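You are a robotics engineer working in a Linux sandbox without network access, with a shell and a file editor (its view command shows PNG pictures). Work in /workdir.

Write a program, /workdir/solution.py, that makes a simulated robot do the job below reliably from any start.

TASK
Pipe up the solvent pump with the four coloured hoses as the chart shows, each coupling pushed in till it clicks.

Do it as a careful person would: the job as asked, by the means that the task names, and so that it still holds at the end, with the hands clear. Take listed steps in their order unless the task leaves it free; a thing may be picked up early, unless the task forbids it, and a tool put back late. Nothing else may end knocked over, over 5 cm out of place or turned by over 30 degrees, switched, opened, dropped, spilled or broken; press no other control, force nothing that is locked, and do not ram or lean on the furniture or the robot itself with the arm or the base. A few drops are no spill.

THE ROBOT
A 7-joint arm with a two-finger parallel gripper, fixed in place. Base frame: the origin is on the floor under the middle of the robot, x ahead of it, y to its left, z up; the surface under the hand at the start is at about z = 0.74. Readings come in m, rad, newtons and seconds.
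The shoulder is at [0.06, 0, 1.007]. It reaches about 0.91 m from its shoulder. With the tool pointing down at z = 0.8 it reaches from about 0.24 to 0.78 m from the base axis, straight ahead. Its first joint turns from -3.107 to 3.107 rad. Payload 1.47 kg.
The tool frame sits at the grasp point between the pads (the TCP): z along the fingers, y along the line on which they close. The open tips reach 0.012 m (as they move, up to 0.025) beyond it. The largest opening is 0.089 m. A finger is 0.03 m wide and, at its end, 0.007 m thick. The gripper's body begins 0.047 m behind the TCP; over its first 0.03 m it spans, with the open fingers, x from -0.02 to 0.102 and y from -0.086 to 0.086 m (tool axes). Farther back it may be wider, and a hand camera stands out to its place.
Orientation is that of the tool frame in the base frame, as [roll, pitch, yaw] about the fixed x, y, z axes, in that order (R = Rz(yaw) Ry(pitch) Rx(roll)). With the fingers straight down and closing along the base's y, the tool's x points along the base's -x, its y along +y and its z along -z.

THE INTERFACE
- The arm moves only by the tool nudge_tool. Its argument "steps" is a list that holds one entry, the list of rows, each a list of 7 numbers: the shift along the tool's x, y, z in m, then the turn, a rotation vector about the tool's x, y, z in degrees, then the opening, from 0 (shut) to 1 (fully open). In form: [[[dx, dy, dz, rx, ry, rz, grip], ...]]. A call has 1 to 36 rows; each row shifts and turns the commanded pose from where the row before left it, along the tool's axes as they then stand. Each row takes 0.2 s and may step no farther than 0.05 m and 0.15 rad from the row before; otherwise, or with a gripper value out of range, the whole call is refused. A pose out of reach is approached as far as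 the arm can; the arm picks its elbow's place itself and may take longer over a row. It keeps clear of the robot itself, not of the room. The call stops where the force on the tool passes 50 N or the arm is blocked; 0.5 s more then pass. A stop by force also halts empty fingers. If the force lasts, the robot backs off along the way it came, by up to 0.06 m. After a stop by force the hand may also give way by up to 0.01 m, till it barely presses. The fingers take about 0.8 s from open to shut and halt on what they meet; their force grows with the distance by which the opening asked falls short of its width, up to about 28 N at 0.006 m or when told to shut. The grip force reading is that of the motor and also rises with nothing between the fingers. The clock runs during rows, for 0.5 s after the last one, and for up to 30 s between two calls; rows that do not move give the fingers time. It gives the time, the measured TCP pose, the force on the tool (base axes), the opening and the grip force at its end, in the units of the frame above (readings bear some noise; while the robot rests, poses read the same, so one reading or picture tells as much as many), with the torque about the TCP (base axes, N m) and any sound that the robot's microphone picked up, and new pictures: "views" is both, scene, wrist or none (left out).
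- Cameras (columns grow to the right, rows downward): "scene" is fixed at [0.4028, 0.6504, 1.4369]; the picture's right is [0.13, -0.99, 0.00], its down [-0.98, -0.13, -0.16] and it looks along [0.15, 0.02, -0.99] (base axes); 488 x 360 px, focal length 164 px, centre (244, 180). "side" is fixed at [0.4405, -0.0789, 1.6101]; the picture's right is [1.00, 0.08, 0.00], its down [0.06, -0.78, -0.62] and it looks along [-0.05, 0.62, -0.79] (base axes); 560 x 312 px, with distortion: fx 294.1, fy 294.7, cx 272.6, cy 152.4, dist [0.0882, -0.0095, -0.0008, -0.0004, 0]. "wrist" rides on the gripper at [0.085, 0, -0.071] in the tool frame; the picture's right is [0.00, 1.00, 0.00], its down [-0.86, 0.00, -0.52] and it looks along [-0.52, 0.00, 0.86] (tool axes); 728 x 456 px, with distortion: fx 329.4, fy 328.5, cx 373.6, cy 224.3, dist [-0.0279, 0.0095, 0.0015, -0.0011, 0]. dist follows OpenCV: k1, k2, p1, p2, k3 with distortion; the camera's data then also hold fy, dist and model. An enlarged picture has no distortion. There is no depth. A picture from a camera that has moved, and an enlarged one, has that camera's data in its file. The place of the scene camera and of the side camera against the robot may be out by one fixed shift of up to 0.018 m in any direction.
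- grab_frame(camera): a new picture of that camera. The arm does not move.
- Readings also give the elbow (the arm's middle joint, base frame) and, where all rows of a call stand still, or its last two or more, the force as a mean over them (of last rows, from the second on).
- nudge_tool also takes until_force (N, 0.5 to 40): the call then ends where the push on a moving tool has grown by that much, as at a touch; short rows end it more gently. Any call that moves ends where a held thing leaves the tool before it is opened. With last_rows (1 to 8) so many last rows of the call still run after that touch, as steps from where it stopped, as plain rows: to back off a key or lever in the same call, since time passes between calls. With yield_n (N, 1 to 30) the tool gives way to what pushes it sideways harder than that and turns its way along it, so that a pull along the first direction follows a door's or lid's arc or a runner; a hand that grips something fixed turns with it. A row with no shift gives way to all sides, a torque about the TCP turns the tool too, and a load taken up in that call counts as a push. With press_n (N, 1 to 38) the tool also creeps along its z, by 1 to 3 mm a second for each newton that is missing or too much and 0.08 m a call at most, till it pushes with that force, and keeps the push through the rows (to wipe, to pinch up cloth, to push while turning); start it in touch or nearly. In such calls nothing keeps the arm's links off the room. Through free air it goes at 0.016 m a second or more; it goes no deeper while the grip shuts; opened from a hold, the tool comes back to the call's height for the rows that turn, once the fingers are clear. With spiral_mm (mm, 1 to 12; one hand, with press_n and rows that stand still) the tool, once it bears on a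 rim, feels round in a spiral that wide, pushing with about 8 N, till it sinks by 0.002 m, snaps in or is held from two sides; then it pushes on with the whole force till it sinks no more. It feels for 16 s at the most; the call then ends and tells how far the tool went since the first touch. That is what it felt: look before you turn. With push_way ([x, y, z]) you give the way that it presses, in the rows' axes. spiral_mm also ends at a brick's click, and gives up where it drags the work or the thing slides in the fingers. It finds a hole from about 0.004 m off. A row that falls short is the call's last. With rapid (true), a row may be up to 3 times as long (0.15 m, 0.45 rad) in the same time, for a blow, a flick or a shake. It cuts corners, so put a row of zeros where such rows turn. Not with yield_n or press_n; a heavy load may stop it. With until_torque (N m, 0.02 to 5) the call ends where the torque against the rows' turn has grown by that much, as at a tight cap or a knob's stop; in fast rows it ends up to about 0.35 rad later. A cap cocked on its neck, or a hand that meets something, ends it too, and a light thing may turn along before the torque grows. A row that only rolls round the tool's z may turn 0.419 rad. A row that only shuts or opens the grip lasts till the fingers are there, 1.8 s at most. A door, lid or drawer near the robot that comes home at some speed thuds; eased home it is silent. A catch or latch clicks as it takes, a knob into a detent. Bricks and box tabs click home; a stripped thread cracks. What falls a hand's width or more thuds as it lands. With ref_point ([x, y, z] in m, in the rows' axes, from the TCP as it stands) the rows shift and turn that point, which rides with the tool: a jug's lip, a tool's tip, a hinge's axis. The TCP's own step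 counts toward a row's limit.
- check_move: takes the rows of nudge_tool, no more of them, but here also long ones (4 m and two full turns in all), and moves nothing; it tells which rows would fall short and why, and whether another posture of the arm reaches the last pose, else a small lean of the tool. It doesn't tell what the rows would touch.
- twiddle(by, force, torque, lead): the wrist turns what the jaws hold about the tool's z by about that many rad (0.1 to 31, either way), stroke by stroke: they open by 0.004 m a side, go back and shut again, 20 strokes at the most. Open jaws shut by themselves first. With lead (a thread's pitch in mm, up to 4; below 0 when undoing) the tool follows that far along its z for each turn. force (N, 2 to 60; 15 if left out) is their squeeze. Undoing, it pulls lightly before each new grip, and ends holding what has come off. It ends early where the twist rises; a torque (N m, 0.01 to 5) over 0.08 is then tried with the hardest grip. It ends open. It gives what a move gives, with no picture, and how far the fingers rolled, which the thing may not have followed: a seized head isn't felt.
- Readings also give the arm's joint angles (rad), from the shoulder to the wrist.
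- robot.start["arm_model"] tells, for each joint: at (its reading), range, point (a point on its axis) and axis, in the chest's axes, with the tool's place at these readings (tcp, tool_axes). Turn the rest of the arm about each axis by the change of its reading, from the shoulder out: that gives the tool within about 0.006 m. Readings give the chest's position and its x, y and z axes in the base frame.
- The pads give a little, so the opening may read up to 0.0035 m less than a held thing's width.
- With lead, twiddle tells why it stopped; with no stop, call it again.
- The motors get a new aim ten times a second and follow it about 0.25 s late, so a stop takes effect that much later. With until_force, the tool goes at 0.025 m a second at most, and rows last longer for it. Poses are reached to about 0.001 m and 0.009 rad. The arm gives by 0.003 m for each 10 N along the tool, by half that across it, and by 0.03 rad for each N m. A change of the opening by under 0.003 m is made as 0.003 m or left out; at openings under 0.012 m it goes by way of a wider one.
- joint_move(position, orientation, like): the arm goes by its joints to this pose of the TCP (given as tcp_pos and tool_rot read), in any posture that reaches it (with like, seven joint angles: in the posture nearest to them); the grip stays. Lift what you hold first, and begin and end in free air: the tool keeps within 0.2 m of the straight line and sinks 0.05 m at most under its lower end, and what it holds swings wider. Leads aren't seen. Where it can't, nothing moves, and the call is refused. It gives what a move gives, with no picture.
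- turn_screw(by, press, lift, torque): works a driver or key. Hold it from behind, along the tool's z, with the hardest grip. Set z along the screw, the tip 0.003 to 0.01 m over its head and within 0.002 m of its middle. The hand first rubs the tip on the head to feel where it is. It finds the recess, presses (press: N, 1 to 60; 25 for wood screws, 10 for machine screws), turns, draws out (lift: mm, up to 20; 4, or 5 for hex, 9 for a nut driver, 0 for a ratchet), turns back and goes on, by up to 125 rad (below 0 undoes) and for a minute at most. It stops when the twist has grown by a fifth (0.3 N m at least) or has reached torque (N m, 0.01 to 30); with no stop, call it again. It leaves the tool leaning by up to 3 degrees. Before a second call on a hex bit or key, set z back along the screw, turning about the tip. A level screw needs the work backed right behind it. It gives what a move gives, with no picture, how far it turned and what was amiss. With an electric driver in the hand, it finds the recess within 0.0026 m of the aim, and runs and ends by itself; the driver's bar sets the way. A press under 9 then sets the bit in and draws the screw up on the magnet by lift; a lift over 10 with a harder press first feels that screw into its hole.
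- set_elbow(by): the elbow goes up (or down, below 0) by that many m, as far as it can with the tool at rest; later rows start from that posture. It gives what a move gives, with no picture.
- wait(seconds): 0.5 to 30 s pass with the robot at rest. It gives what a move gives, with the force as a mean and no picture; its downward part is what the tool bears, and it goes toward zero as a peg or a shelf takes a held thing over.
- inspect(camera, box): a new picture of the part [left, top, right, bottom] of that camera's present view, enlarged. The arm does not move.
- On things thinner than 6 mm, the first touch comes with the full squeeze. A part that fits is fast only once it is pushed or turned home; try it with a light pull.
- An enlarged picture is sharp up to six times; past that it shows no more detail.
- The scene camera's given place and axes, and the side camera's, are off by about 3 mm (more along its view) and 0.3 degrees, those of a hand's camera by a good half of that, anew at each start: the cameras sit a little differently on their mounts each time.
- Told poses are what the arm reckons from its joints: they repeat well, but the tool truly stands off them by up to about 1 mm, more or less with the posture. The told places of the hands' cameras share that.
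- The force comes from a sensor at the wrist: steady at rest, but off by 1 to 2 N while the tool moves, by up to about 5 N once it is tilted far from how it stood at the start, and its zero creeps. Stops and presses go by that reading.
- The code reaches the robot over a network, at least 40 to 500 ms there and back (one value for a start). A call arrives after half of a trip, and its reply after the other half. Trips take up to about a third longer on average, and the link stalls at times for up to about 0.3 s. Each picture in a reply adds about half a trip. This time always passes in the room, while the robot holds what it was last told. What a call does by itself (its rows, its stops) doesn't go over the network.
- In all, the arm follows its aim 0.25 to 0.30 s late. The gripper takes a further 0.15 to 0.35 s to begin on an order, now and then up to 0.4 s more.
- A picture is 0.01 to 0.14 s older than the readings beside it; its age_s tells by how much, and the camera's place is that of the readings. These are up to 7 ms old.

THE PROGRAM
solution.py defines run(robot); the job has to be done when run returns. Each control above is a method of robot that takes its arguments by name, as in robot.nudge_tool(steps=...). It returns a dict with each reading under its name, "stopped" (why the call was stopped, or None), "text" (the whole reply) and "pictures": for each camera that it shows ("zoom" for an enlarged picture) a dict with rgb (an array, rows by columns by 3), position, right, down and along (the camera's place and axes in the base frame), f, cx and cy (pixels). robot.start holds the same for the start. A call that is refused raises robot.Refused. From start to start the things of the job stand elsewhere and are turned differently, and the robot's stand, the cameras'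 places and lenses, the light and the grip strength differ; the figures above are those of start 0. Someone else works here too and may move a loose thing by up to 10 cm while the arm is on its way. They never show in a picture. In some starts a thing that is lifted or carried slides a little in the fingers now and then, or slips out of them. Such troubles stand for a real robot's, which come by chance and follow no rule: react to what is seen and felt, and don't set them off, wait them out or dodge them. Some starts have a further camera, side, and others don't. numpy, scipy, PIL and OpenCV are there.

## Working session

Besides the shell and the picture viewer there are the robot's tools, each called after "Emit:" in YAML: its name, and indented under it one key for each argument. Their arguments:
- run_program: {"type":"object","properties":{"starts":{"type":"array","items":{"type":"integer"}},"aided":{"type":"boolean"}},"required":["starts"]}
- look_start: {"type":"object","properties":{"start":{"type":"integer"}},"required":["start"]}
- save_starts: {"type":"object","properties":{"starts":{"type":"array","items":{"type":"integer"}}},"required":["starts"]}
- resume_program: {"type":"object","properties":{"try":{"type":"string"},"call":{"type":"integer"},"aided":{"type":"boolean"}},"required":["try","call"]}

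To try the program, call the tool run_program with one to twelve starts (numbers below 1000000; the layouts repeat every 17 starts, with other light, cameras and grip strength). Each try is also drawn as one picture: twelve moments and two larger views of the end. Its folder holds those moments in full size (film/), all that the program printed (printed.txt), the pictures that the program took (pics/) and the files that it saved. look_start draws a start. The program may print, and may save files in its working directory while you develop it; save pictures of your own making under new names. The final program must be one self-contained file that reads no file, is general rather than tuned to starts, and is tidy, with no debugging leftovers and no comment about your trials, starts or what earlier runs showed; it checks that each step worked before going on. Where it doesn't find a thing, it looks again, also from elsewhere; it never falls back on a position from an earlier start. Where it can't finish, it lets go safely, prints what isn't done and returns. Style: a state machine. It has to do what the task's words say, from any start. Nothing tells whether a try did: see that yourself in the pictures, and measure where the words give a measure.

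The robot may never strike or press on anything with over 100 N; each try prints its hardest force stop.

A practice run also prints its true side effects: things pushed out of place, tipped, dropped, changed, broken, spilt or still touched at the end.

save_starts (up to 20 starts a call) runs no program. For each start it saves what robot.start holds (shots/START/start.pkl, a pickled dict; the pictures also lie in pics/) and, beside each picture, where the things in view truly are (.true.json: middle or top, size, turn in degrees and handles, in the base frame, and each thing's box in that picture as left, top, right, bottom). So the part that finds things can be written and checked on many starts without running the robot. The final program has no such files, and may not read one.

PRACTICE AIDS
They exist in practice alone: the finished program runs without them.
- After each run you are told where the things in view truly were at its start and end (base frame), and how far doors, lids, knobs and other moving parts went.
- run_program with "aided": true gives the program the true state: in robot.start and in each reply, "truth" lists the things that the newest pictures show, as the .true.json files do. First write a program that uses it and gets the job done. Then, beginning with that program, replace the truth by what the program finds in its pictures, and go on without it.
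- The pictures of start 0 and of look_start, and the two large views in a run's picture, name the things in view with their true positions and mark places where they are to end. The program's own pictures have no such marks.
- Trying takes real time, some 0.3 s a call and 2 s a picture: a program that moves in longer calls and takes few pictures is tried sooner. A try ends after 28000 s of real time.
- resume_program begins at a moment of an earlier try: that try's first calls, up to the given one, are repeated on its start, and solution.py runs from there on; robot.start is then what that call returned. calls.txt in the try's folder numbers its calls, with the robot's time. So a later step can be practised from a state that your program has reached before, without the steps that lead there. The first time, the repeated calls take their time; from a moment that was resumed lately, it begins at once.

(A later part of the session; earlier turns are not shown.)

```bash
cd /workdir && cat parts/p3c_plan.py
```

```text
# ---------------------------------------------------------------------------- where to take hold

HOLD = np.array([-0.007, 0.0, 0.0185])  # where a coupling's middle is to sit, in tool axes
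HOSE_OPENING, SLEEVE_OPENING = 0.02, 0.024
# ways to take a hose: the opening, how far the hand is turned off the hose's run, and how unsure such a grip is
HOSE_GRIPS = [(HOSE_OPENING, 0.0, 0.0), (HOSE_OPENING, 0.2, 0.4), (HOSE_OPENING, -0.2, 0.4), (0.013, 0.0, 1.2),
              (0.037, 0.55, 1.5), (0.037, -0.55, 1.5)]
CARRY_HEIGHT, TRAVEL_HEIGHT, HANG_HEIGHT = 0.08, 0.27, 0.37
ARCH_HEIGHT = 0.095  # a hose that is taken higher up than this stands in an arch
# where the hand ends laying a hose down, and where its free coupling then rests: out from the port and to the side
LANDINGS = [((0.107, -0.01), (0.075, 0.123)), ((0.1, 0.03), (0.095, 0.15)), ((0.148, 0.02), (0.122, 0.144)),
            ((0.185, 0.01), (0.152, 0.15))]
ARCH_LANDING = (0.064, 0.13)  # an arch is stiff, and its free coupling comes along to the ports
# places along and across a coupling that have to be clear for the fingers to take it
FOOTPRINT = np.array(list(product([-0.022, -0.007, 0.008, 0.02], [-0.012, 0.0, 0.012]))).T

# a way to take hold of a hose, and how easy that is
Hold = namedtuple("Hold", "ease position rot opening")


def heading_of(rot):
    return np.arctan2(rot[1, 1], rot[0, 1]) - np.pi / 2


def at_height(row, point, height):
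    return np.array([point[0], point[1], row.table + height])


def neighbours(scene, coupling):
    """Balls on all that lies round this coupling of the scene, but for its own hose right behind it or overhead."""
    trace = scene.hoses[coupling.colour]
    offsets = trace - coupling.middle
    behind = (offsets @ coupling.axis < CONE_END) & (np.linalg.norm(np.cross(offsets, coupling.axis), axis=1) < 0.005)
    balls = np.vstack([scene.obstacles([other for other in scene.couplings if other is not coupling], coupling.colour),
                       hose_balls(trace[~behind & (offsets[:, 2] < 0.025)])])
    return balls[np.linalg.norm(balls[:, :2] - coupling.middle[:2], axis=1) < 0.08]


def sleeve_grasp(scene, coupling, seen):
    """(room, pose, opening) for the sleeve of the scene's coupling, now seen there.

    The grip is deep and the opening wide where they can be; a shallow grip passes over a hose on the table.
    """
    row, balls = scene.row, neighbours(scene, coupling)
    grasps = []
    for tilt in {np.clip(seen.pitch, -0.4, 0.3), np.clip(0.0, seen.pitch - 0.03, seen.pitch + 0.2)}:
        rot = hand(seen.heading, tilt)
        for shallow, opening in product((0.0, 0.002, 0.004), (0.032, 0.027, 0.022)):
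            position = seen.middle - rot @ (HOLD + [0, 0, shallow])
            lowest = (position + finger_corners(2 * SLEEVE_RADIUS, 1) @ rot.T)[:, 2].min()
            position = position + max(0.0, row.table + 0.0007 - lowest) * UP
            room = min(finger_room(position, rot, opening, balls), apparatus_room(row, position, rot, opening))
            merit = min(room, 0.003) + 0.1 * opening - 0.3 * shallow - 0.01 * abs(tilt - seen.pitch)
            grasps.append((merit, room, (position, rot), opening))
    return max(grasps, key=lambda grasp: grasp[0])[1:]


def holds_at(row, point, heading, balls, grips, hose=np.zeros((0, 3))):
    """Holds across something that lies at the point and runs that way, where there is room for the fingers.

    The hose that is to be taken may pass between the fingers, but not under them.
    """
    inward, _, height = row.to_row(point)
    floor = BLOCK_HEIGHT + 0.0005 if inward > -FINGER_HALF_WIDTH and height > BLOCK_HEIGHT - 0.002 else 0.0
    position = at_height(row, point, max(floor, height - 0.007) + TIP)
    cramped = 200 * max(0.0, LEAST_REACH - np.linalg.norm(position[:2]))
    for (opening, skew, doubt), flip in product(grips, (0.0, np.pi)):
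        rot = hand(heading + flip + skew)
        x, y, _ = np.abs((hose - position) @ rot).T
        under = hose[(x < FINGER_HALF_WIDTH + 0.005) & (y > max(opening / 2 - 0.0035, 0.0055))]
        room = finger_room(position - 0.002 * UP, rot, opening, np.vstack([balls, hose_balls(under)]))
        if room > 0 and (room := min(room, apparatus_room(row, position, rot, opening))) > 0:
            yield Hold(min(room / 0.004, 2) - cramped - doubt, position, rot, opening)


def hose_holds(scene, colour):
    """(index among its points, hold) for the straight, level stretches of the hose."""
    row, trace, others = scene.row, scene.hoses[colour], scene.obstacles(scene.couplings, colour)
    for index, point in enumerate(trace):
        near = trace[np.linalg.norm(trace - point, axis=1) < 0.017]
        if len(near) < 4:
            continue
        middle = near.mean(axis=0)
        _, spreads, (way, _, _) = np.linalg.svd(near - middle)
        if spreads[1] > 0.35 * spreads[0] or abs(way[2]) > 0.5:
            continue
        middle += way * (way @ (point - middle))
        strands = trace[(np.linalg.norm(np.cross(trace - middle, way), axis=1) > 0.009)
                        & (np.abs((trace - middle) @ way) < FINGER_HALF_WIDTH)]
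        balls = np.vstack([others, hose_balls(strands)])
        balls = balls[np.linalg.norm(balls[:, :3] - middle, axis=1) < 0.08]
        for hold in holds_at(row, middle, np.arctan2(way[1], way[0]), balls, HOSE_GRIPS, trace):
            yield index, hold


def clearance(scene, points, colour):
    """How far, seen from above, the points lie from the ports and from the hoses of other colours, up to 0.03.

    A hose that lies flat on the table is less in the way than one that hangs above it.
    """
    balls = np.vstack([scene.obstacles([c for c in scene.couplings if c.colour != colour], colour), np.zeros(4)])
    tree = cKDTree(np.c_[balls[:, :2], 0.01 * (balls[:, 2] < scene.row.table + 0.005)])
    return np.minimum(tree.query(points * [1, 1, 0])[0], np.minimum(-scene.row.to_row(points)[..., 0] - 0.01, 0.03))


def resting_place(scene, colour, port, side, out, aside):
    """(clearance, coupling) for the free end of a hose that bends to that side of its port and comes to rest there."""
    row, left = scene.row, PORT_OFFSETS[port] + side * aside
    coupling = Coupling(colour, [*row.to_base([-out, left, RESTING_HEIGHT]),
                                 row.heading + side * (6 * (out + aside) - 0.8), 0.0])
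    gaps = clearance(scene, coupling.at(*FOOTPRINT), colour)
    return (2 * gaps.min() + gaps.mean()) / 3 - max(0.0, abs(left) - 0.275), coupling


def plan_landing(scene, colour, port, side):
    """For a hose that hangs from the hand and bends to that side: (clearance, poses) that lay it down by the port.

    The hose springs into its bend as it comes down, and the hand gives way to that. Where the hand does so decides
    where the free coupling comes to rest, and that place is chosen to be clear.
    """
    merits = [resting_place(scene, colour, port, side, *place)[0] - 0.03 * place[0] for _, place in LANDINGS]
    out, aside = LANDINGS[np.argmax(merits)][0]
    way = [(0.085, 0.06, HANG_HEIGHT), (0.085, 0.06, 0.29), (0.065, 0.033, 0.22), (0.03, 0.005, 0.17), (0, 0, 0.12)]
    return max(merits), [(scene.row.to_base([ahead - out, PORT_OFFSETS[port] + side * (aside + more), height]),
                          hand(scene.row.heading)) for ahead, more, height in way]


def plan_pull(scene, coupling, port, side, troubles):
    """(hold, poses) that take a hemmed-in coupling by its nose or by its hose and lay it in the clear, or None.

    The hose's other end is in the port, and it is to bend to that side.
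    """
    row, colour = scene.row, coupling.colour
    lengths = length_along(scene.hoses[colour], coupling.at(CONE_END))
    holds = [(lengths[index], hold) for index, hold in hose_holds(scene, colour) if lengths[index] < 0.2]
    if coupling in scene.couplings:
        holds += [(0.0, hold) for hold in holds_at(row, coupling.at(0.014), coupling.heading,
                                                   neighbours(scene, coupling), [(SLEEVE_OPENING, 0.0, 0.0)])]
    holds = [(max(length - 0.025, 0.0) / 0.02 - hold.ease + 2 * troubles(hold.position)
              + 0.2 * abs(wrap(heading_of(hold.rot) - row.heading)), length, hold)
             for length, hold in holds if troubles(hold.position) < 3]
    if not holds:
        return None
    _, length, hold = min(holds, key=lambda item: item[0])
    position, rot = hold.position, hold.rot
    places = [resting_place(scene, colour, port, side, out, aside)
              for out, aside in product(np.arange(0.06, 0.161, 0.0125), np.arange(0.12, 0.186, 0.0125))
              if aside > 0.095 + 0.3 * out]
    shifts = np.array([np.linalg.norm(place.middle - coupling.middle) for _, place in places])
    goal = places[np.argmax(np.array([gap for gap, _ in places]) - 0.05 * shifts - (shifts < 0.025))][1]
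    swing = turn(wrap(goal.heading - coupling.heading) * UP)
    place = at_height(row, goal.middle + swing @ (position - coupling.middle), 0.0)
    standing = position[2] > row.table + ARCH_HEIGHT
    back = -row.inward if standing else position - coupling.middle if length else -coupling.axis
    drawn = position + 0.025 * back * [1, 1, 0] / np.linalg.norm(back[:2]) + 0.012 * UP
    if apparatus_room(row, drawn, rot, 0.016) < 0.002:
        drawn = position + 0.012 * UP
    resting = position[2] - row.table if standing else TIP + 0.004
    height = max(CARRY_HEIGHT + 0.3 * length, resting + 0.04)
    path = [(drawn, rot), (at_height(row, drawn, height), rot), (place + height * UP, swing @ rot),
            (place + resting * UP, swing @ rot)]
    anchor = row.port(port) - (SLEEVE_FRONT - CONE_END) * row.inward
    reach = max(HOSE_LENGTH - length - 0.04, np.linalg.norm(position - anchor))
    return hold, [(anchor + (point - anchor) * min(1.0, reach / np.linalg.norm(point - anchor)), axes)
                  for point, axes in path]


def plan_fetch(scene, source, colour, troubles):
    """(hold, poses) that lift a loose hose by its bend, as source shows it, and lay it before the ports; or None."""
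    row, trace = scene.row, source.hoses[colour]
    local = row.to_row(trace)
    couplings = [coupling for coupling in source.couplings if coupling.colour == colour]
    # the bend is the part farthest from the couplings; where they don't show, the most outward and highest part
    bend = 2 * local[:, 2] - local[:, 0]
    if len(couplings) == 2:
        bend = np.min([np.linalg.norm(trace - coupling.middle, axis=1) for coupling in couplings], axis=0)
    holds = [(3 * troubles(hold.position) - 60 * bend[index] - hold.ease, hold)
             for index, hold in hose_holds(source, colour) if troubles(hold.position) < 3]
    if not holds:
        return None
    hold = min(holds, key=lambda item: item[0])[1]
    position, rot = hold.position, hold.rot
    ends = [coupling.middle for coupling in couplings]
    legs = (np.mean(ends if len(ends) == 2 else trace, axis=0) - position) * [1, 1, 0] + 0.02 * row.inward
    legs += 0.03 * rot[:, 1] * np.sign(legs @ rot[:, 1])
    legs /= np.linalg.norm(legs)
    level = turn(wrap(row.heading - np.arctan2(legs[1], legs[0])) * UP) @ rot
    height = position[2] - row.table
    span = 0.27 if height > ARCH_HEIGHT else 0.19
    places = np.mgrid[-0.09:-0.045:0.01, -span:span + 0.001:0.01, 0:1].reshape(3, -1).T
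    spots = np.array([list(product([-0.025, -0.01, 0.01], side * np.array([0.045, 0.06, 0.075]), [0.0]))
                      for side in (1, -1)])
    gaps = clearance(scene, row.to_base(places[:, None, None] + spots), colour)
    merits = (gaps.mean(axis=2) + gaps.min(axis=2)).sum(axis=1) + gaps.min(axis=2).max(axis=1)
    inward, left, _ = places[np.argmax(merits - 0.05 * np.abs(places[:, 1]))]
    if height > ARCH_HEIGHT:
        # a hose that stands up in an arch keeps that shape, and is set down as it stood
        drawn, laying = position + 0.02 * UP, [(-0.04, 0.33), (-0.04, height + 0.02), (-0.04, height)]
    else:
        others = scene.obstacles([other for other in scene.couplings if other.colour != colour], colour)
        clear = all(finger_room(position + way * (UP - legs), rot, 0.005, others) > 0 for way in (0.01, 0.02, 0.035))
        drawn = position + 0.05 * UP - 0.05 * clear * legs
        laying = [(0.0, 0.33), (0.0, 0.2), (-0.05, 0.17), (-0.11, 0.11), (-0.13, 0.06), (-0.135, TIP + 0.004)]
    return hold, [(drawn, rot), (at_height(row, drawn, 0.33), rot)] + [
        (row.to_base([inward + back, left, up]), level) for back, up in laying]


def plan_rake(scene, colour):
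    """Where the shut fingers can come down between the blocks and the bend of a hose close to them, or None."""
    row, local = scene.row, scene.row.to_row(scene.hoses[colour])
    inward, left, _ = local[local[:, 0] < local[:, 0].min() + 0.003].mean(axis=0)
    position = row.to_base([min(inward + 0.024, -0.001 - FINGER_HALF_WIDTH), left, TIP + 0.001])
    room = finger_room(position, hand(row.heading), 0.0, scene.obstacles(scene.couplings))
    return position if -0.075 < inward < -0.03 and room > -0.001 else None
```

```bash
cd /workdir && sed -n 1,270p parts/p4_job.py
```

```text
# ---------------------------------------------------------------------------- the job

MOST_ROUNDS = 60
SEAT_DEPTH = NIPPLE_END - SLEEVE_FRONT
STICKING_DEPTH = SEAT_DEPTH - 0.0023
ROCKING = 0.001 * np.array([1, 1, 1, 1, -2, -2, -1, -1, -1, 1.5, 1.5])
SEARCH = 0.001 * np.array([(0, 0), (0, 0), (0, -2), (0, 2), (2, 0), (-2, 0)])
# where the hand stands to survey the table: inward, left, height, heading and tilt
LOOKOUTS = [(-0.2, 0.25, 0.3, 0.0, 0.0), (-0.07, 0.12, 0.24, 0.0, -0.42), (-0.2, 0.0, 0.33, 0.0, 0.0),
            (-0.07, -0.12, 0.24, 0.0, -0.42), (-0.2, -0.25, 0.3, 0.0, 0.0)]
IN_FRONT = ((-0.31, -0.41, 0.0025), (0.04, 0.41, 0.07))
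IN_FRONT_TALL = (IN_FRONT[0], (0.04, 0.41, 0.14))
BEHIND = ((0.0, -0.33, 0.0675), (0.095, 0.33, 0.18))


class Job:
    """The state machine. Each state is a method that returns the next state, or None at the end."""

    def __init__(self, robot):
        self.robot, self.arm = robot, Arm(robot)
        self.first_view, self.first_pose = View(robot.start["pictures"]["wrist"]), (self.arm.position, self.arm.rot)
        self.offset, self.white = np.zeros(3), 1.0
        self.row = self.chart = self.lookouts = self.scene = None
        self.plugged, self.rounds = set(), 0
        self.failures, self.mishaps, self.options = Counter(), [], []
        # the step in hand: the hose, its coupling, the port, and how the hose is to be moved
        self.colour = self.target = self.port = self.plan = None
        self.held = self.socket = None
        self.attempts = 0

    def run(self):
        state = self.find_ports
        while state is not None:
            try:
                state = state()
            except (self.robot.Refused, ValueError, IndexError) as error:
                print(f"Step {state.__name__} broke off: {error}")
                state = self.recover

    # ---- looking and getting about

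    def look(self, box=None):
        if box is None:
            reply = self.robot.grab_frame(camera="wrist")
        else:
            reply = self.robot.inspect(camera="wrist", box=box)
        view = View(next(iter(reply["pictures"].values())), self.offset, self.white)
        for side in (1, -1):
            corners = finger_corners(self.arm.opening, side) * [1.05, 1.0, 1.0] + [0, side * 0.0005, 0]
            for first in range(0, len(corners) - 4, 4):
                view.hide(self.arm.position + corners[first:first + 8] @ self.arm.rot.T)
        return view

    def look_at(self, point, zoom):
        """An enlarged picture round that point."""
        position, rot = self.first_pose
        pixel = self.first_view.project([position + rot @ self.arm.rot.T @ (point - self.arm.position)])[0]
        size = np.array(self.first_view.grey.shape[::-1])
        corner = np.clip(pixel - size / zoom / 2, 0, size - size / zoom - 1)
        return self.look(np.r_[corner, corner + size / zoom].astype(int).tolist())

    def pose(self, inward, left, height, heading=0.0, tilt=0.0):
        """A tool pose given in the row's axes."""
        return self.row.to_base([inward, left, height]), hand(self.row.heading + heading, tilt)

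    def raised(self, position, rot):
        """The pose above that one, and back from the apparatus, where the hand may turn freely."""
        inward, left, _ = self.row.to_row(position)
        return self.row.to_base([min(inward, -0.13), left, TRAVEL_HEIGHT]), rot

    def travel(self, poses, opening):
        """Bring the empty hand to the first pose, in a posture that serves for all of them."""
        arm, chain = self.arm, self.arm.chain
        present = chain.margin(arm.joints, [(arm.position, arm.rot)] + poses)
        if present < 0.1:
            margin, joints = chain.best_posture([self.raised(*poses[0])] + poses)
            if margin > present + 0.02:
                arm.move(self.raised(arm.position, arm.rot))
                arm.change_posture(joints)
        return arm.move(poses[0], opening=opening, rest=1)

    def descend(self, position, rot, opening, force=5):
        """Come down to the pose by feel. Returns how far above it the hand has stopped."""
        arm = self.arm
        arm.move((position + 0.035 * UP, rot), opening=opening, rest=2, until_force=8)
        if not arm.reply["stopped"]:
            aim = position + np.clip(position + 0.035 * UP - arm.position, -0.002, 0.002)
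            arm.move((aim + 0.006 * UP, rot), step=0.005, until_force=force)
            if not arm.reply["stopped"]:
                arm.move((aim, rot), step=0.002, until_force=5)
        if arm.reply["stopped"]:
            arm.move((arm.position + 0.0005 * UP, rot))
        return arm.position[2] - position[2]

    # ---- getting to know the place

    def find_ports(self):
        arm, view = self.arm, self.first_view
        bearing, height = np.arctan2(arm.position[1], arm.position[0]), max(arm.position[2], 1.05)
        for swing in (0.0, 0.45, -0.45, 0.9, -0.9, None):
            self.row = match_row(find_rings(view))
            if self.row is not None:
                return self.calibrate
            if swing is not None:
                arm.move((0.33 * heading_vector(bearing + swing) + height * UP, hand(bearing + swing + 0.1)), rest=1)
                view = self.look()
        return self.finish

    def calibrate(self):
        """Correct the camera's place by the open fingers, then measure the row from near by."""
        arm, views, offsets = self.arm, [], []
        for left in (0.12, -0.12):
            self.travel([self.pose(-0.16, left + 0.03 * self.failures["row"], 0.13)], FULL_OPENING)
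            views.append(self.look())
            offsets.append(camera_offset(views[-1], arm.position, arm.rot, arm.opening))
        offsets = [offset for offset in offsets if offset is not None]
        offset = np.mean(offsets, axis=0) if offsets else np.zeros(3)
        for view in views:
            view.position = view.position + offset @ view.axes
        row, share = refine_row(self.row, views, range(8), [0.01, 0.01, 0.005, 0.03], (0.006, 0.004, 0.002, 0.001))
        if not offsets or share < 0.6:
            self.failures["row"] += 1
            return self.calibrate if self.failures["row"] < 3 else self.finish
        self.row, self.offset, self.white = row, offset, table_white(views[0], row)
        self.lookouts = [arm.chain.within_reach(*self.pose(*lookout)) for lookout in LOOKOUTS]
        return self.study_chart

    def study_chart(self):
        for inward, left, height, tilt in [(-0.05, 0.0, 0.3, 1.1), (-0.05, 0.05, 0.27, 1.2), (0.0, -0.05, 0.33, 1.0)]:
            self.travel([self.pose(inward, left, height, 0.0, tilt)], FULL_OPENING)
            self.chart = read_chart(self.look(), self.row)
            if self.chart is not None:
                return self.survey
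        return self.finish

    # ---- deciding

    def survey(self):
        """Map the hoses afresh, and check that what was plugged in still is."""
        self.rounds += 1
        views = []
        for pose in self.lookouts[::1 if self.row.to_row(self.arm.position)[1] > 0 else -1]:
            self.travel([pose], FULL_OPENING)
            views.append(self.look())
        earlier, self.scene = self.scene, Scene(self.row, views, *IN_FRONT)
        if np.sum(np.vstack(list(self.scene.hoses.values()))[:, 2] > self.row.table + 0.06) > 2:
            self.scene = Scene(self.row, views, *IN_FRONT_TALL)
        if any(len(trace) < 12 and (earlier is None or len(earlier.hoses[colour]) >= 12)
               for colour, trace in self.scene.hoses.items()):
            return self.survey
        popped = self.arm.sounds.pop("pop", 0)
        kept = {port for colour, ports in self.chart.items() for port in self.plugged.intersection(ports)
                if self.scene.shows(colour, port) > (0.75 if popped else 0.4) and self.scene.gap_at(port) < 0.0035}
        if popped and kept and kept == self.plugged:
            kept.remove(max(kept, key=self.scene.gap_at))
        self.plugged = kept
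        return self.choose

    def free_ports(self, colour):
        return [port for port in self.chart[colour] if port not in self.plugged]

    def seated(self, colour):
        """The couplings of that colour that are plugged in."""
        return [Coupling(colour, [*(self.row.port(port) - SLEEVE_FRONT * self.row.inward), self.row.heading, 0.0])
                for port in self.chart[colour] if port in self.plugged]

    def loose(self, colour):
        return [c for c in self.scene.couplings if c.colour == colour
                and all(np.linalg.norm(c.middle - other.middle) > 0.014 for other in self.seated(colour))]

    def other_end(self, coupling):
        others = self.seated(coupling.colour) + [c for c in self.loose(coupling.colour) if c is not coupling]
        return others[0] if others else None

    def troubles(self, point):
        """How often taking hold at this place came to nothing."""
        return sum(np.linalg.norm(point - place) < 0.012 for place in self.mishaps)

    def mishap(self, place, then):
        self.mishaps.append(place)
        self.failures[self.colour] += 0.5
        return then

    def boldness(self, colour):
        """From 0 to 4: after each mishap with a hose, the hand pulls a little harder and makes do with less room."""
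        return min(self.failures[colour], 4)

    def port_for(self, coupling):
        """The left end of a hose's bend goes to its left port, so that the hose doesn't cross itself."""
        free, other = self.free_ports(coupling.colour), self.other_end(coupling)
        bend = np.vstack([self.scene.hoses[coupling.colour], coupling.middle]).mean(axis=0)
        leftness = (coupling.middle - bend) @ coupling.side - (other is not None and (other.middle - bend) @ other.side)
        return free[0] if leftness > 0 else free[-1]

    def bend_side(self, colour, port):
        """1 if the hose is to bend to the left from that port, -1 if to the right."""
        return -1 if port == self.chart[colour][0] else 1

    def landing(self, colour, port):
        return plan_landing(self.scene, colour, port, self.bend_side(colour, port))

    def outlook(self, colour, port):
        """How well the free coupling will lie once the hose's other end is in that port; 1 or so is well."""
        if np.max(self.scene.hoses[colour][:, 2], initial=0.0) < self.row.table + ARCH_HEIGHT:
            return 40 * self.landing(colour, port)[0]
        return 160 * resting_place(self.scene, colour, port, self.bend_side(colour, port), *ARCH_LANDING)[0] - 3.5

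    def burial(self, colour):
        """How much deeper under plugged hoses the loose ones come to lie if this one is plugged in next."""
        cost = 0.0
        for other, trace in self.scene.hoses.items():
            if other != colour and len(self.free_ports(other)) == 2 and len(trace):
                inward, left, _ = self.row.to_row(trace).T
                covers = {own: np.mean((inward > -0.15) & (np.abs(left - PORT_OFFSETS[ports].mean())
                                                           < np.ptp(PORT_OFFSETS[ports]) / 2 + 0.025))
                          for own, ports in self.chart.items()}
                depth = sum(cover for own, cover in covers.items() if len(self.free_ports(own)) < 2)
                cost += (depth + covers[colour]) ** 2 - depth ** 2
        return cost

    def choose(self):
        """Weigh the open steps. A half plugged hose comes first, then one that lies on top and buries no other."""
        unfinished = [colour for colour in self.chart if self.free_ports(colour)]
        if not unfinished or self.rounds > MOST_ROUNDS:
            return self.finish
        options = []
        for colour in unfinished:
            loose, free = self.loose(colour), self.free_ports(colour)
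            cost = 3 * sum(self.scene.lies_under(colour, other) for other in unfinished if other != colour)
            cost += self.failures[colour] - 6 * (len(free) == 1)
            for coupling in loose:
                port, room = self.port_for(coupling), sleeve_grasp(self.scene, coupling, coupling)[0]
                if self.row.port_of(coupling) in free:
                    options.append((cost - 10 + 6 * self.troubles(coupling.middle), self.shove, colour, coupling,
                                    self.row.port_of(coupling)))
                    continue
                if room > -0.001 * self.boldness(colour) and self.troubles(coupling.middle) < 2:
                    ease = min(room / 0.008, 1)
                    if len(free) == 2:
                        ease += self.outlook(colour, port) - min(2 * self.burial(colour), 4)
                    options.append((cost - ease, self.grasp, colour, coupling, port))
                if len(free) == 1:
                    options.append((cost + 1, self.prepare_pull, colour, coupling, None))
            if len(free) == 2:
                inward = self.row.to_row(self.scene.hoses[colour])[:, 0]
                strayed = len(inward) < 12 or inward.max() > -0.015
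                needless = any(option[2] == colour for option in options)
                cost += 5 if needless else -3.5 if strayed else 1
                options.append((cost, self.prepare_fetch, colour, None, None))
            elif not loose:
                options.append((cost + 1, self.prepare_pull, colour, None, None))
        self.options = sorted(options, key=lambda option: option[0])
        return self.next_option

    def next_option(self):
        if not self.options:
            self.failures["choice"] += 1
            self.mishaps = []
            return self.survey if self.failures["choice"] < 3 else self.finish
        _, state, self.colour, self.target, self.port = self.options.pop(0)
        return state

    # ---- plugging one coupling in

    def unwinding(self, heading):
        """The target's heading from the row's, counted so that turning it to 0 leaves a plain bend in the hose."""
        heading, other = wrap(heading - self.row.heading), self.seated(self.colour)[0]
        outward = -self.bend_side(self.colour, self.port)
        splay = wrap(outward * (other.heading - self.row.heading) + 0.7) - 0.7
        bend = wrap(np.pi / 2 - outward * heading + splay) + np.pi / 2
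```

```bash
cd /workdir && sed -n 270,540p parts/p4_job.py
```

```text
        bend = wrap(np.pi / 2 - outward * heading + splay) + np.pi / 2
        if np.linalg.norm(self.target.middle - other.middle) < 0.26 * np.cos(bend / 2):
            bend += 2 * np.pi
        return outward * (splay + np.pi - bend)

    def carry_path(self, position, rot):
        """From the grasp up, over, and down in front of the port.

        A hose with both ends loose is lifted till it hangs free, so that it comes to lie on top of the others.
        """
        inward, left, _ = self.row.to_row(position)
        start, end = np.array([min(inward, -0.06), left]), np.array([-0.06, PORT_OFFSETS[self.port]])
        if self.seated(self.colour):
            heading = self.unwinding(heading_of(rot))
            over = [self.pose(*(start + share * (end - start)), CARRY_HEIGHT, heading * (1 - share))
                    for share in np.linspace(0, 1, 4)]
        else:
            over = [self.pose(*start, CARRY_HEIGHT, heading_of(rot) - self.row.heading),
                    self.pose(max(start[0], -0.13), left, HANG_HEIGHT), *self.landing(self.colour, self.port)[1],
                    self.pose(*end, CARRY_HEIGHT)]
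            over = [self.arm.chain.within_reach(*pose) for pose in over]
        return [(position + 0.02 * UP - 0.004 * self.row.inward, rot), *over,
                self.pose(-0.045, end[1], PORT_HEIGHT + HOLD[2])]

    def settled(self, coupling, view):
        """A coupling that rests on the table is measured best by the nearest view alone."""
        pitch = coupling.pitch * (abs(coupling.pitch) > 0.03)
        resting = self.row.table + RESTING_HEIGHT * np.cos(pitch) + SLEEVE_FRONT * abs(np.sin(pitch))
        if coupling.middle[2] > resting + 0.0018:
            return coupling
        coupling = Coupling(self.colour, [*coupling.middle[:2], resting, coupling.heading, pitch])
        return coupling.refined([view], [0.002, 0.002, 1e-6, 0.03, 1e-6], (0.002, 0.001))[0]

    def follow(self, coupling):
        """Under an arch the hand presses on the hose, which shifts the coupling: come down in stages, looking."""
        for height in (0.06, 0.035, 0.035):
            _, (position, rot), opening = sleeve_grasp(self.scene, self.target, coupling)
            self.arm.move((position + height * UP, rot), opening=opening, rest=2, until_force=8)
            view, middle = self.look(), self.row.to_row(coupling.middle)
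            scene = Scene(self.row, [view, view], middle - [0.05, 0.05, 0.0], middle + [0.05, 0.05, 0.001])
            found = [(np.linalg.norm(other.middle - coupling.middle), self.settled(other, view.only(self.colour)))
                     for other in scene.couplings if other.colour == self.colour]
            coupling = min(found, key=lambda item: item[0], default=(0, coupling))[1]
        return coupling

    def grasp(self):
        """Measure the coupling from two places near by, then take it by its sleeve."""
        arm, coupling, boldness = self.arm, self.target, self.boldness(self.colour)
        _, (position, rot), opening = sleeve_grasp(self.scene, coupling, coupling)
        overhead = self.scene.height_near(coupling.middle)
        above = position + max(0.085, overhead + 0.015) * UP
        aside = above + 0.025 * UP - 0.06 * coupling.side * np.copysign(1, coupling.side @ self.row.inward)
        self.travel([(aside, rot), (above, rot), (position, rot)] + self.carry_path(position, rot), opening)
        views = [self.look_at(coupling.middle, 3).only(self.colour)]
        arm.move((above, rot), rest=1)
        views.append(self.look_at(coupling.middle, 3).only(self.colour))
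        coupling, shares = coupling.refined(views, [0.004, 0.004, 0.003, 0.2, 0.1], (0.004, 0.002, 0.001))
        if min(shares) < 0.5:
            return self.mishap(self.target.middle, self.withdraw)
        coupling, arched = self.settled(coupling, views[1]), overhead > BLOCK_HEIGHT
        if arched:
            coupling = self.follow(coupling)
        room, (position, rot), opening = sleeve_grasp(self.scene, self.target, coupling)
        if room < -0.003 - 0.001 * boldness:
            return self.mishap(self.target.middle, self.withdraw)
        self.descend(position, rot, opening, 10 if arched else 5 + boldness)
        if (coupling.middle - arm.position) @ arm.rot[:, 2] > TIP - 0.001:
            return self.mishap(self.target.middle, self.withdraw)
        arm.set_opening(0.0)
        if not 0.011 < arm.opening < 0.0165:
            return self.mishap(self.target.middle, self.let_go)
        self.held = ((coupling.middle - arm.position) @ arm.rot * [1, 0, 1], np.arcsin(-coupling.axis @ arm.rot[:, 2]))
        return self.carry

    def carry(self):
        arm, self.attempts = self.arm, 0
        path = self.carry_path(arm.position, arm.rot)
        if not arm.venture(path, 5 + self.boldness(self.colour)) or arm.opening < 0.009:
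            return self.mishap(self.target.middle, self.let_go)
        return self.align if arm.move(path[-1], rest=2) else self.mishap(self.target.middle, self.put_down)

    def in_hand(self, middle, pitch):
        axis = self.arm.rot @ [-np.cos(pitch), 0, -np.sin(pitch)]
        return Coupling(self.colour, [*(self.arm.position + self.arm.rot @ middle),
                                      np.arctan2(axis[1], axis[0]), np.arcsin(axis[2])])

    def align(self):
        """From just in front of the port, measure it and how the coupling now sits in the fingers."""
        arm, (middle, pitch) = self.arm, self.held
        near = [port for port in range(8) if abs(port - self.port) <= 1]
        row, _ = refine_row(self.row, [self.look()], near, [0.001, 0.002, 0.001, 0.001], (0.002, 0.001))
        self.socket = row.port(self.port)
        view = self.look_at(self.in_hand(middle, pitch).at(-0.003), 4).unhidden()
        fits = [self.in_hand(middle + [slide, 0, 0], pitch + tip).refined(
                    [view], [0.003, 0.0005, 0.002, 0.01, 0.1], (0.003, 0.0015, 0.0008), held=True)
                for slide, tip in [(0, 0), (0, 0.3), (0, -0.3), (0.005, 0), (-0.005, 0)]]
        coupling, (share,) = max(fits, key=lambda fit: fit[1][0] + 0.1 * (fit is fits[0]))
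        self.held = ((coupling.middle - arm.position) @ arm.rot, np.arcsin(-coupling.axis @ arm.rot[:, 2]))
        if share < 0.5 or not -0.42 < self.held[1] < 0.24 or self.held[0][0] > 0.001:
            return self.mishap(self.target.middle, self.put_down)
        return self.push

    def press(self, mouth, rot, rise):
        """Push from the pose at the port's mouth, giving way sideways, till a snap or a stop. Returns the depth.

        The hand goes up by rise once the nipple has entered, which levels a coupling that sits askew.
        One that sticks half way in is rocked up and down under the push.
        """
        arm, inward = self.arm, self.row.inward
        arm.move((mouth - 0.003 * inward, rot), step=0.005, rest=2)
        zero, arm.sounds["snap"], risen, rocking = arm.force, 0, 0.0, list(ROCKING)
        arm.move((arm.aim + (mouth - arm.position) + 0.002 * inward + 0.0005 * UP, arm.aim_rot),
                 step=0.0015, rest=2, loaded=True)
        for _ in range(36):
            depth, force = (arm.position - mouth) @ inward, arm.force - zero
            thrust = -force @ inward
            aside = force + thrust * inward
            if arm.sounds["snap"] or thrust > 32 or (thrust > 8 and depth < 0.002) or depth > SEAT_DEPTH + 0.008:
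                break
            lift = np.clip(rise * (depth > 0.0018) - risen, -0.002, 0.002)
            risen += lift
            step = (0.0022 * inward + 0.0005 * UP) * (np.linalg.norm(aside) < 4) * (1 - 250 * abs(lift))
            if rocking and thrust > 17.5 and depth < STICKING_DEPTH:
                step, lift = np.zeros(3), rocking.pop(0)
            give = np.clip(0.0002 * aside, -0.001, 0.001) * [1, 1, abs(lift) < 0.001 or abs(aside[2]) > 8]
            arm.move((arm.aim + step + lift * UP + give, turn(0.7 * turn_between(arm.rot, rot)) @ arm.aim_rot),
                     rest=2, loaded=True)
        return (arm.position - mouth) @ inward

    def push(self):
        """Push the nipple in till it snaps, then try it with a light pull."""
        arm, inward, (middle, pitch) = self.arm, self.row.inward, self.held
        tilt = np.clip(-pitch, -0.07, 0.25)
        rot = hand(self.row.heading, tilt)
        nipple = middle + NIPPLE_END * np.array([-np.cos(pitch), 0, -np.sin(pitch)])
        mouth = self.socket - rot @ nipple + self.row.axes[:, 1:] @ SEARCH[self.attempts]
        depth = self.press(mouth, rot, NIPPLE_END * np.sin(pitch + tilt))
        home, snapped = arm.position, arm.sounds["snap"]
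        if snapped:
            arm.move((home - 0.003 * inward, arm.rot), step=0.003, rest=3, loaded=True)
            if (home - arm.position) @ inward < 0.0023:
                self.plugged.add(self.port)
        if snapped or depth > STICKING_DEPTH:
            arm.move((home, arm.rot), rest=1, loaded=True)
            return self.let_go if self.port in self.plugged else self.mishap(self.target.middle, self.let_go)
        arm.move((mouth - 0.016 * inward, hand(self.row.heading)), step=0.003, rest=2)
        self.attempts += 1
        return self.align if self.attempts < len(SEARCH) else self.mishap(self.target.middle, self.put_down)

    def shove(self):
        """Push a coupling that stands part way in its port home, by the back of its sleeve."""
        arm, inward, rot = self.arm, self.row.inward, hand(self.row.heading)
        mouth = self.row.port(self.port) + HOLD[2] * UP - (NIPPLE_END - SLEEVE_REAR + FINGER_HALF_WIDTH) * inward
        self.travel([(mouth + 0.08 * UP, rot), (mouth, rot)], HOSE_OPENING)
        if self.descend(mouth - 0.003 * inward, rot, HOSE_OPENING) > 0.002:
            return self.mishap(self.target.middle, self.withdraw)
        arm.set_opening(2 * CONE_BASE_RADIUS + 0.001)
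        depth = self.press(mouth, rot, 0.0)
        if arm.sounds["snap"] or abs(depth - SEAT_DEPTH) < 0.0015:
            self.plugged.add(self.port)
        arm.move((arm.position - 0.002 * inward, rot), rest=1, loaded=True)
        return self.let_go if self.port in self.plugged else self.mishap(self.target.middle, self.let_go)

    # ---- freeing a coupling by its hose

    def prepare_pull(self):
        """Plan for the loose end of a half plugged hose. If its coupling doesn't show, it lies where the hose ends."""
        trace, anchor = self.scene.hoses[self.colour], self.seated(self.colour)[0].at(CONE_END)
        if self.target is None:
            lengths = length_along(trace, anchor)
            if np.isfinite(lengths).sum() < 6:
                return self.next_option
            last, before = trace[np.argsort(-np.where(np.isfinite(lengths), lengths, 0))[[0, 5]]]
            heading = np.arctan2(*(last - before)[1::-1])
            self.target = Coupling(self.colour, [*(last + 0.025 * heading_vector(heading)), heading, 0.0])
        (port,) = self.plugged.intersection(self.chart[self.colour])
        self.plan = plan_pull(self.scene, self.target, port, self.bend_side(self.colour, port), self.troubles)
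        return self.take_hose if self.plan else self.next_option

    def prepare_fetch(self):
        """Plan for a loose hose whose couplings can't be taken where they lie."""
        if np.sum(self.row.to_row(self.scene.hoses[self.colour])[:, 0] < 0) < 12:
            return self.look_behind
        self.plan = plan_fetch(self.scene, self.scene, self.colour, self.troubles)
        return self.take_hose if self.plan else self.rake

    def rake(self):
        """Draw a bend that lies too near the blocks to be gripped away from them, with the shut fingers."""
        position, rot = plan_rake(self.scene, self.colour), hand(self.row.heading)
        if position is None or self.troubles(position) > 2:
            return self.next_option
        self.travel([(position + 0.1 * UP, rot), (position, rot)], 0.0)
        if self.descend(position, rot, 0.0) < 0.002:
            self.arm.move((self.arm.aim - 0.04 * self.row.inward, rot), step=0.005, until_force=3)
        return self.mishap(position, self.withdraw)

    def look_behind(self):
        """A hose that isn't in front of the ports may stand up behind their blocks. Look there from four sides."""
        rough = self.row.to_row(Scene(self.row, self.scene.views, *BEHIND).hoses[self.colour])
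        left = np.median(rough[:, 1]) if len(rough) else 0.17 * (self.rounds % 3 - 1)
        views = []
        for heading, tilt in [(0.6, 0.3), (0.0, 0.0), (0.0, 0.7), (-0.6, 0.3)]:
            middle, rot = self.pose(0.06, left, 0.11, heading, tilt)
            self.travel([self.arm.chain.within_reach(middle - rot @ [-0.055, 0.0, 0.16], rot)], FULL_OPENING)
            views.append(self.look())
        self.plan = plan_fetch(self.scene, Scene(self.row, views, *BEHIND), self.colour, self.troubles)
        return self.take_hose if self.plan else self.next_option

    def take_hose(self):
        arm, ((_, position, rot, opening), path) = self.arm, self.plan
        path[:] = [arm.chain.within_reach(*pose) for pose in path]
        self.travel([(position + 0.1 * UP, rot), (position, rot)] + path, opening)
        if self.descend(position - 0.001 * UP, rot, opening) > 0.006:
            return self.mishap(position, self.withdraw)
        arm.set_opening(0.0)
        thickest = 0.0165 if opening == SLEEVE_OPENING else 0.006
        return self.mishap(position, self.move_hose if 0.0008 < arm.opening < thickest else self.let_go)

    def move_hose(self):
        """Behind the blocks there is no plugged hose to spare, and a coupling may be wedged: pull harder there."""
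        path, behind = self.plan[1], self.row.to_row(self.arm.position)[0] > 0.05
        if self.arm.venture(path[:-1], 12 if behind else 5 + self.boldness(self.colour)):
            self.arm.move(path[-1], step=0.004, until_force=4)
        return self.let_go

    # ---- letting go

    def put_down(self):
        """Lay the coupling down a little way back from the ports."""
        self.arm.move((self.arm.position - 0.03 * self.row.inward, self.arm.rot), until_force=5)
        self.arm.move((at_height(self.row, self.arm.position, TIP + 0.003), self.arm.rot), step=0.004, until_force=4)
        return self.let_go

    def let_go(self):
        self.arm.set_opening(max(self.arm.opening + 0.011, 0.022), loaded=True)
        return self.withdraw

    def withdraw(self):
        """Rise clear. If a hose hangs on the fingers, give way to it, work the fingers and try again more firmly."""
        arm = self.arm
        arm.move((arm.aim + 0.06 * UP, arm.aim_rot), step=0.02, until_force=5)
        for opening, force in [(0.06, 5), (FULL_OPENING, 5), (0.025, 8), (FULL_OPENING, 14), (0.04, 22)]:
            position, rot = self.raised(arm.aim, arm.aim_rot)
            arm.move((arm.aim * [1, 1, 0] + position[2] * UP, rot), (position, rot), opening=opening, until_force=force)
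            if not arm.reply["stopped"]:
                return self.survey
            arm.move((arm.position + 0.02 * arm.force / (np.linalg.norm(arm.force) + 1.0), arm.rot), until_force=5)
        return self.finish

    def recover(self):
        """After a step that broke off, set down what is held and look again."""
        self.failures["step"] += 1
        if self.chart is None or self.failures["step"] > 6:
            return self.finish
        self.rounds += MOST_ROUNDS * (self.failures["step"] > 3)
        self.failures[self.colour] += 1
        return self.put_down if self.arm.grip == 0 else self.withdraw

    def finish(self):
        missing = [PORT_NAMES[port] for port in range(8) if port not in self.plugged]
        print("Not connected: " + ", ".join(missing) if missing else "All four hoses are connected.")


def run(robot):
    Job(robot).run()
```

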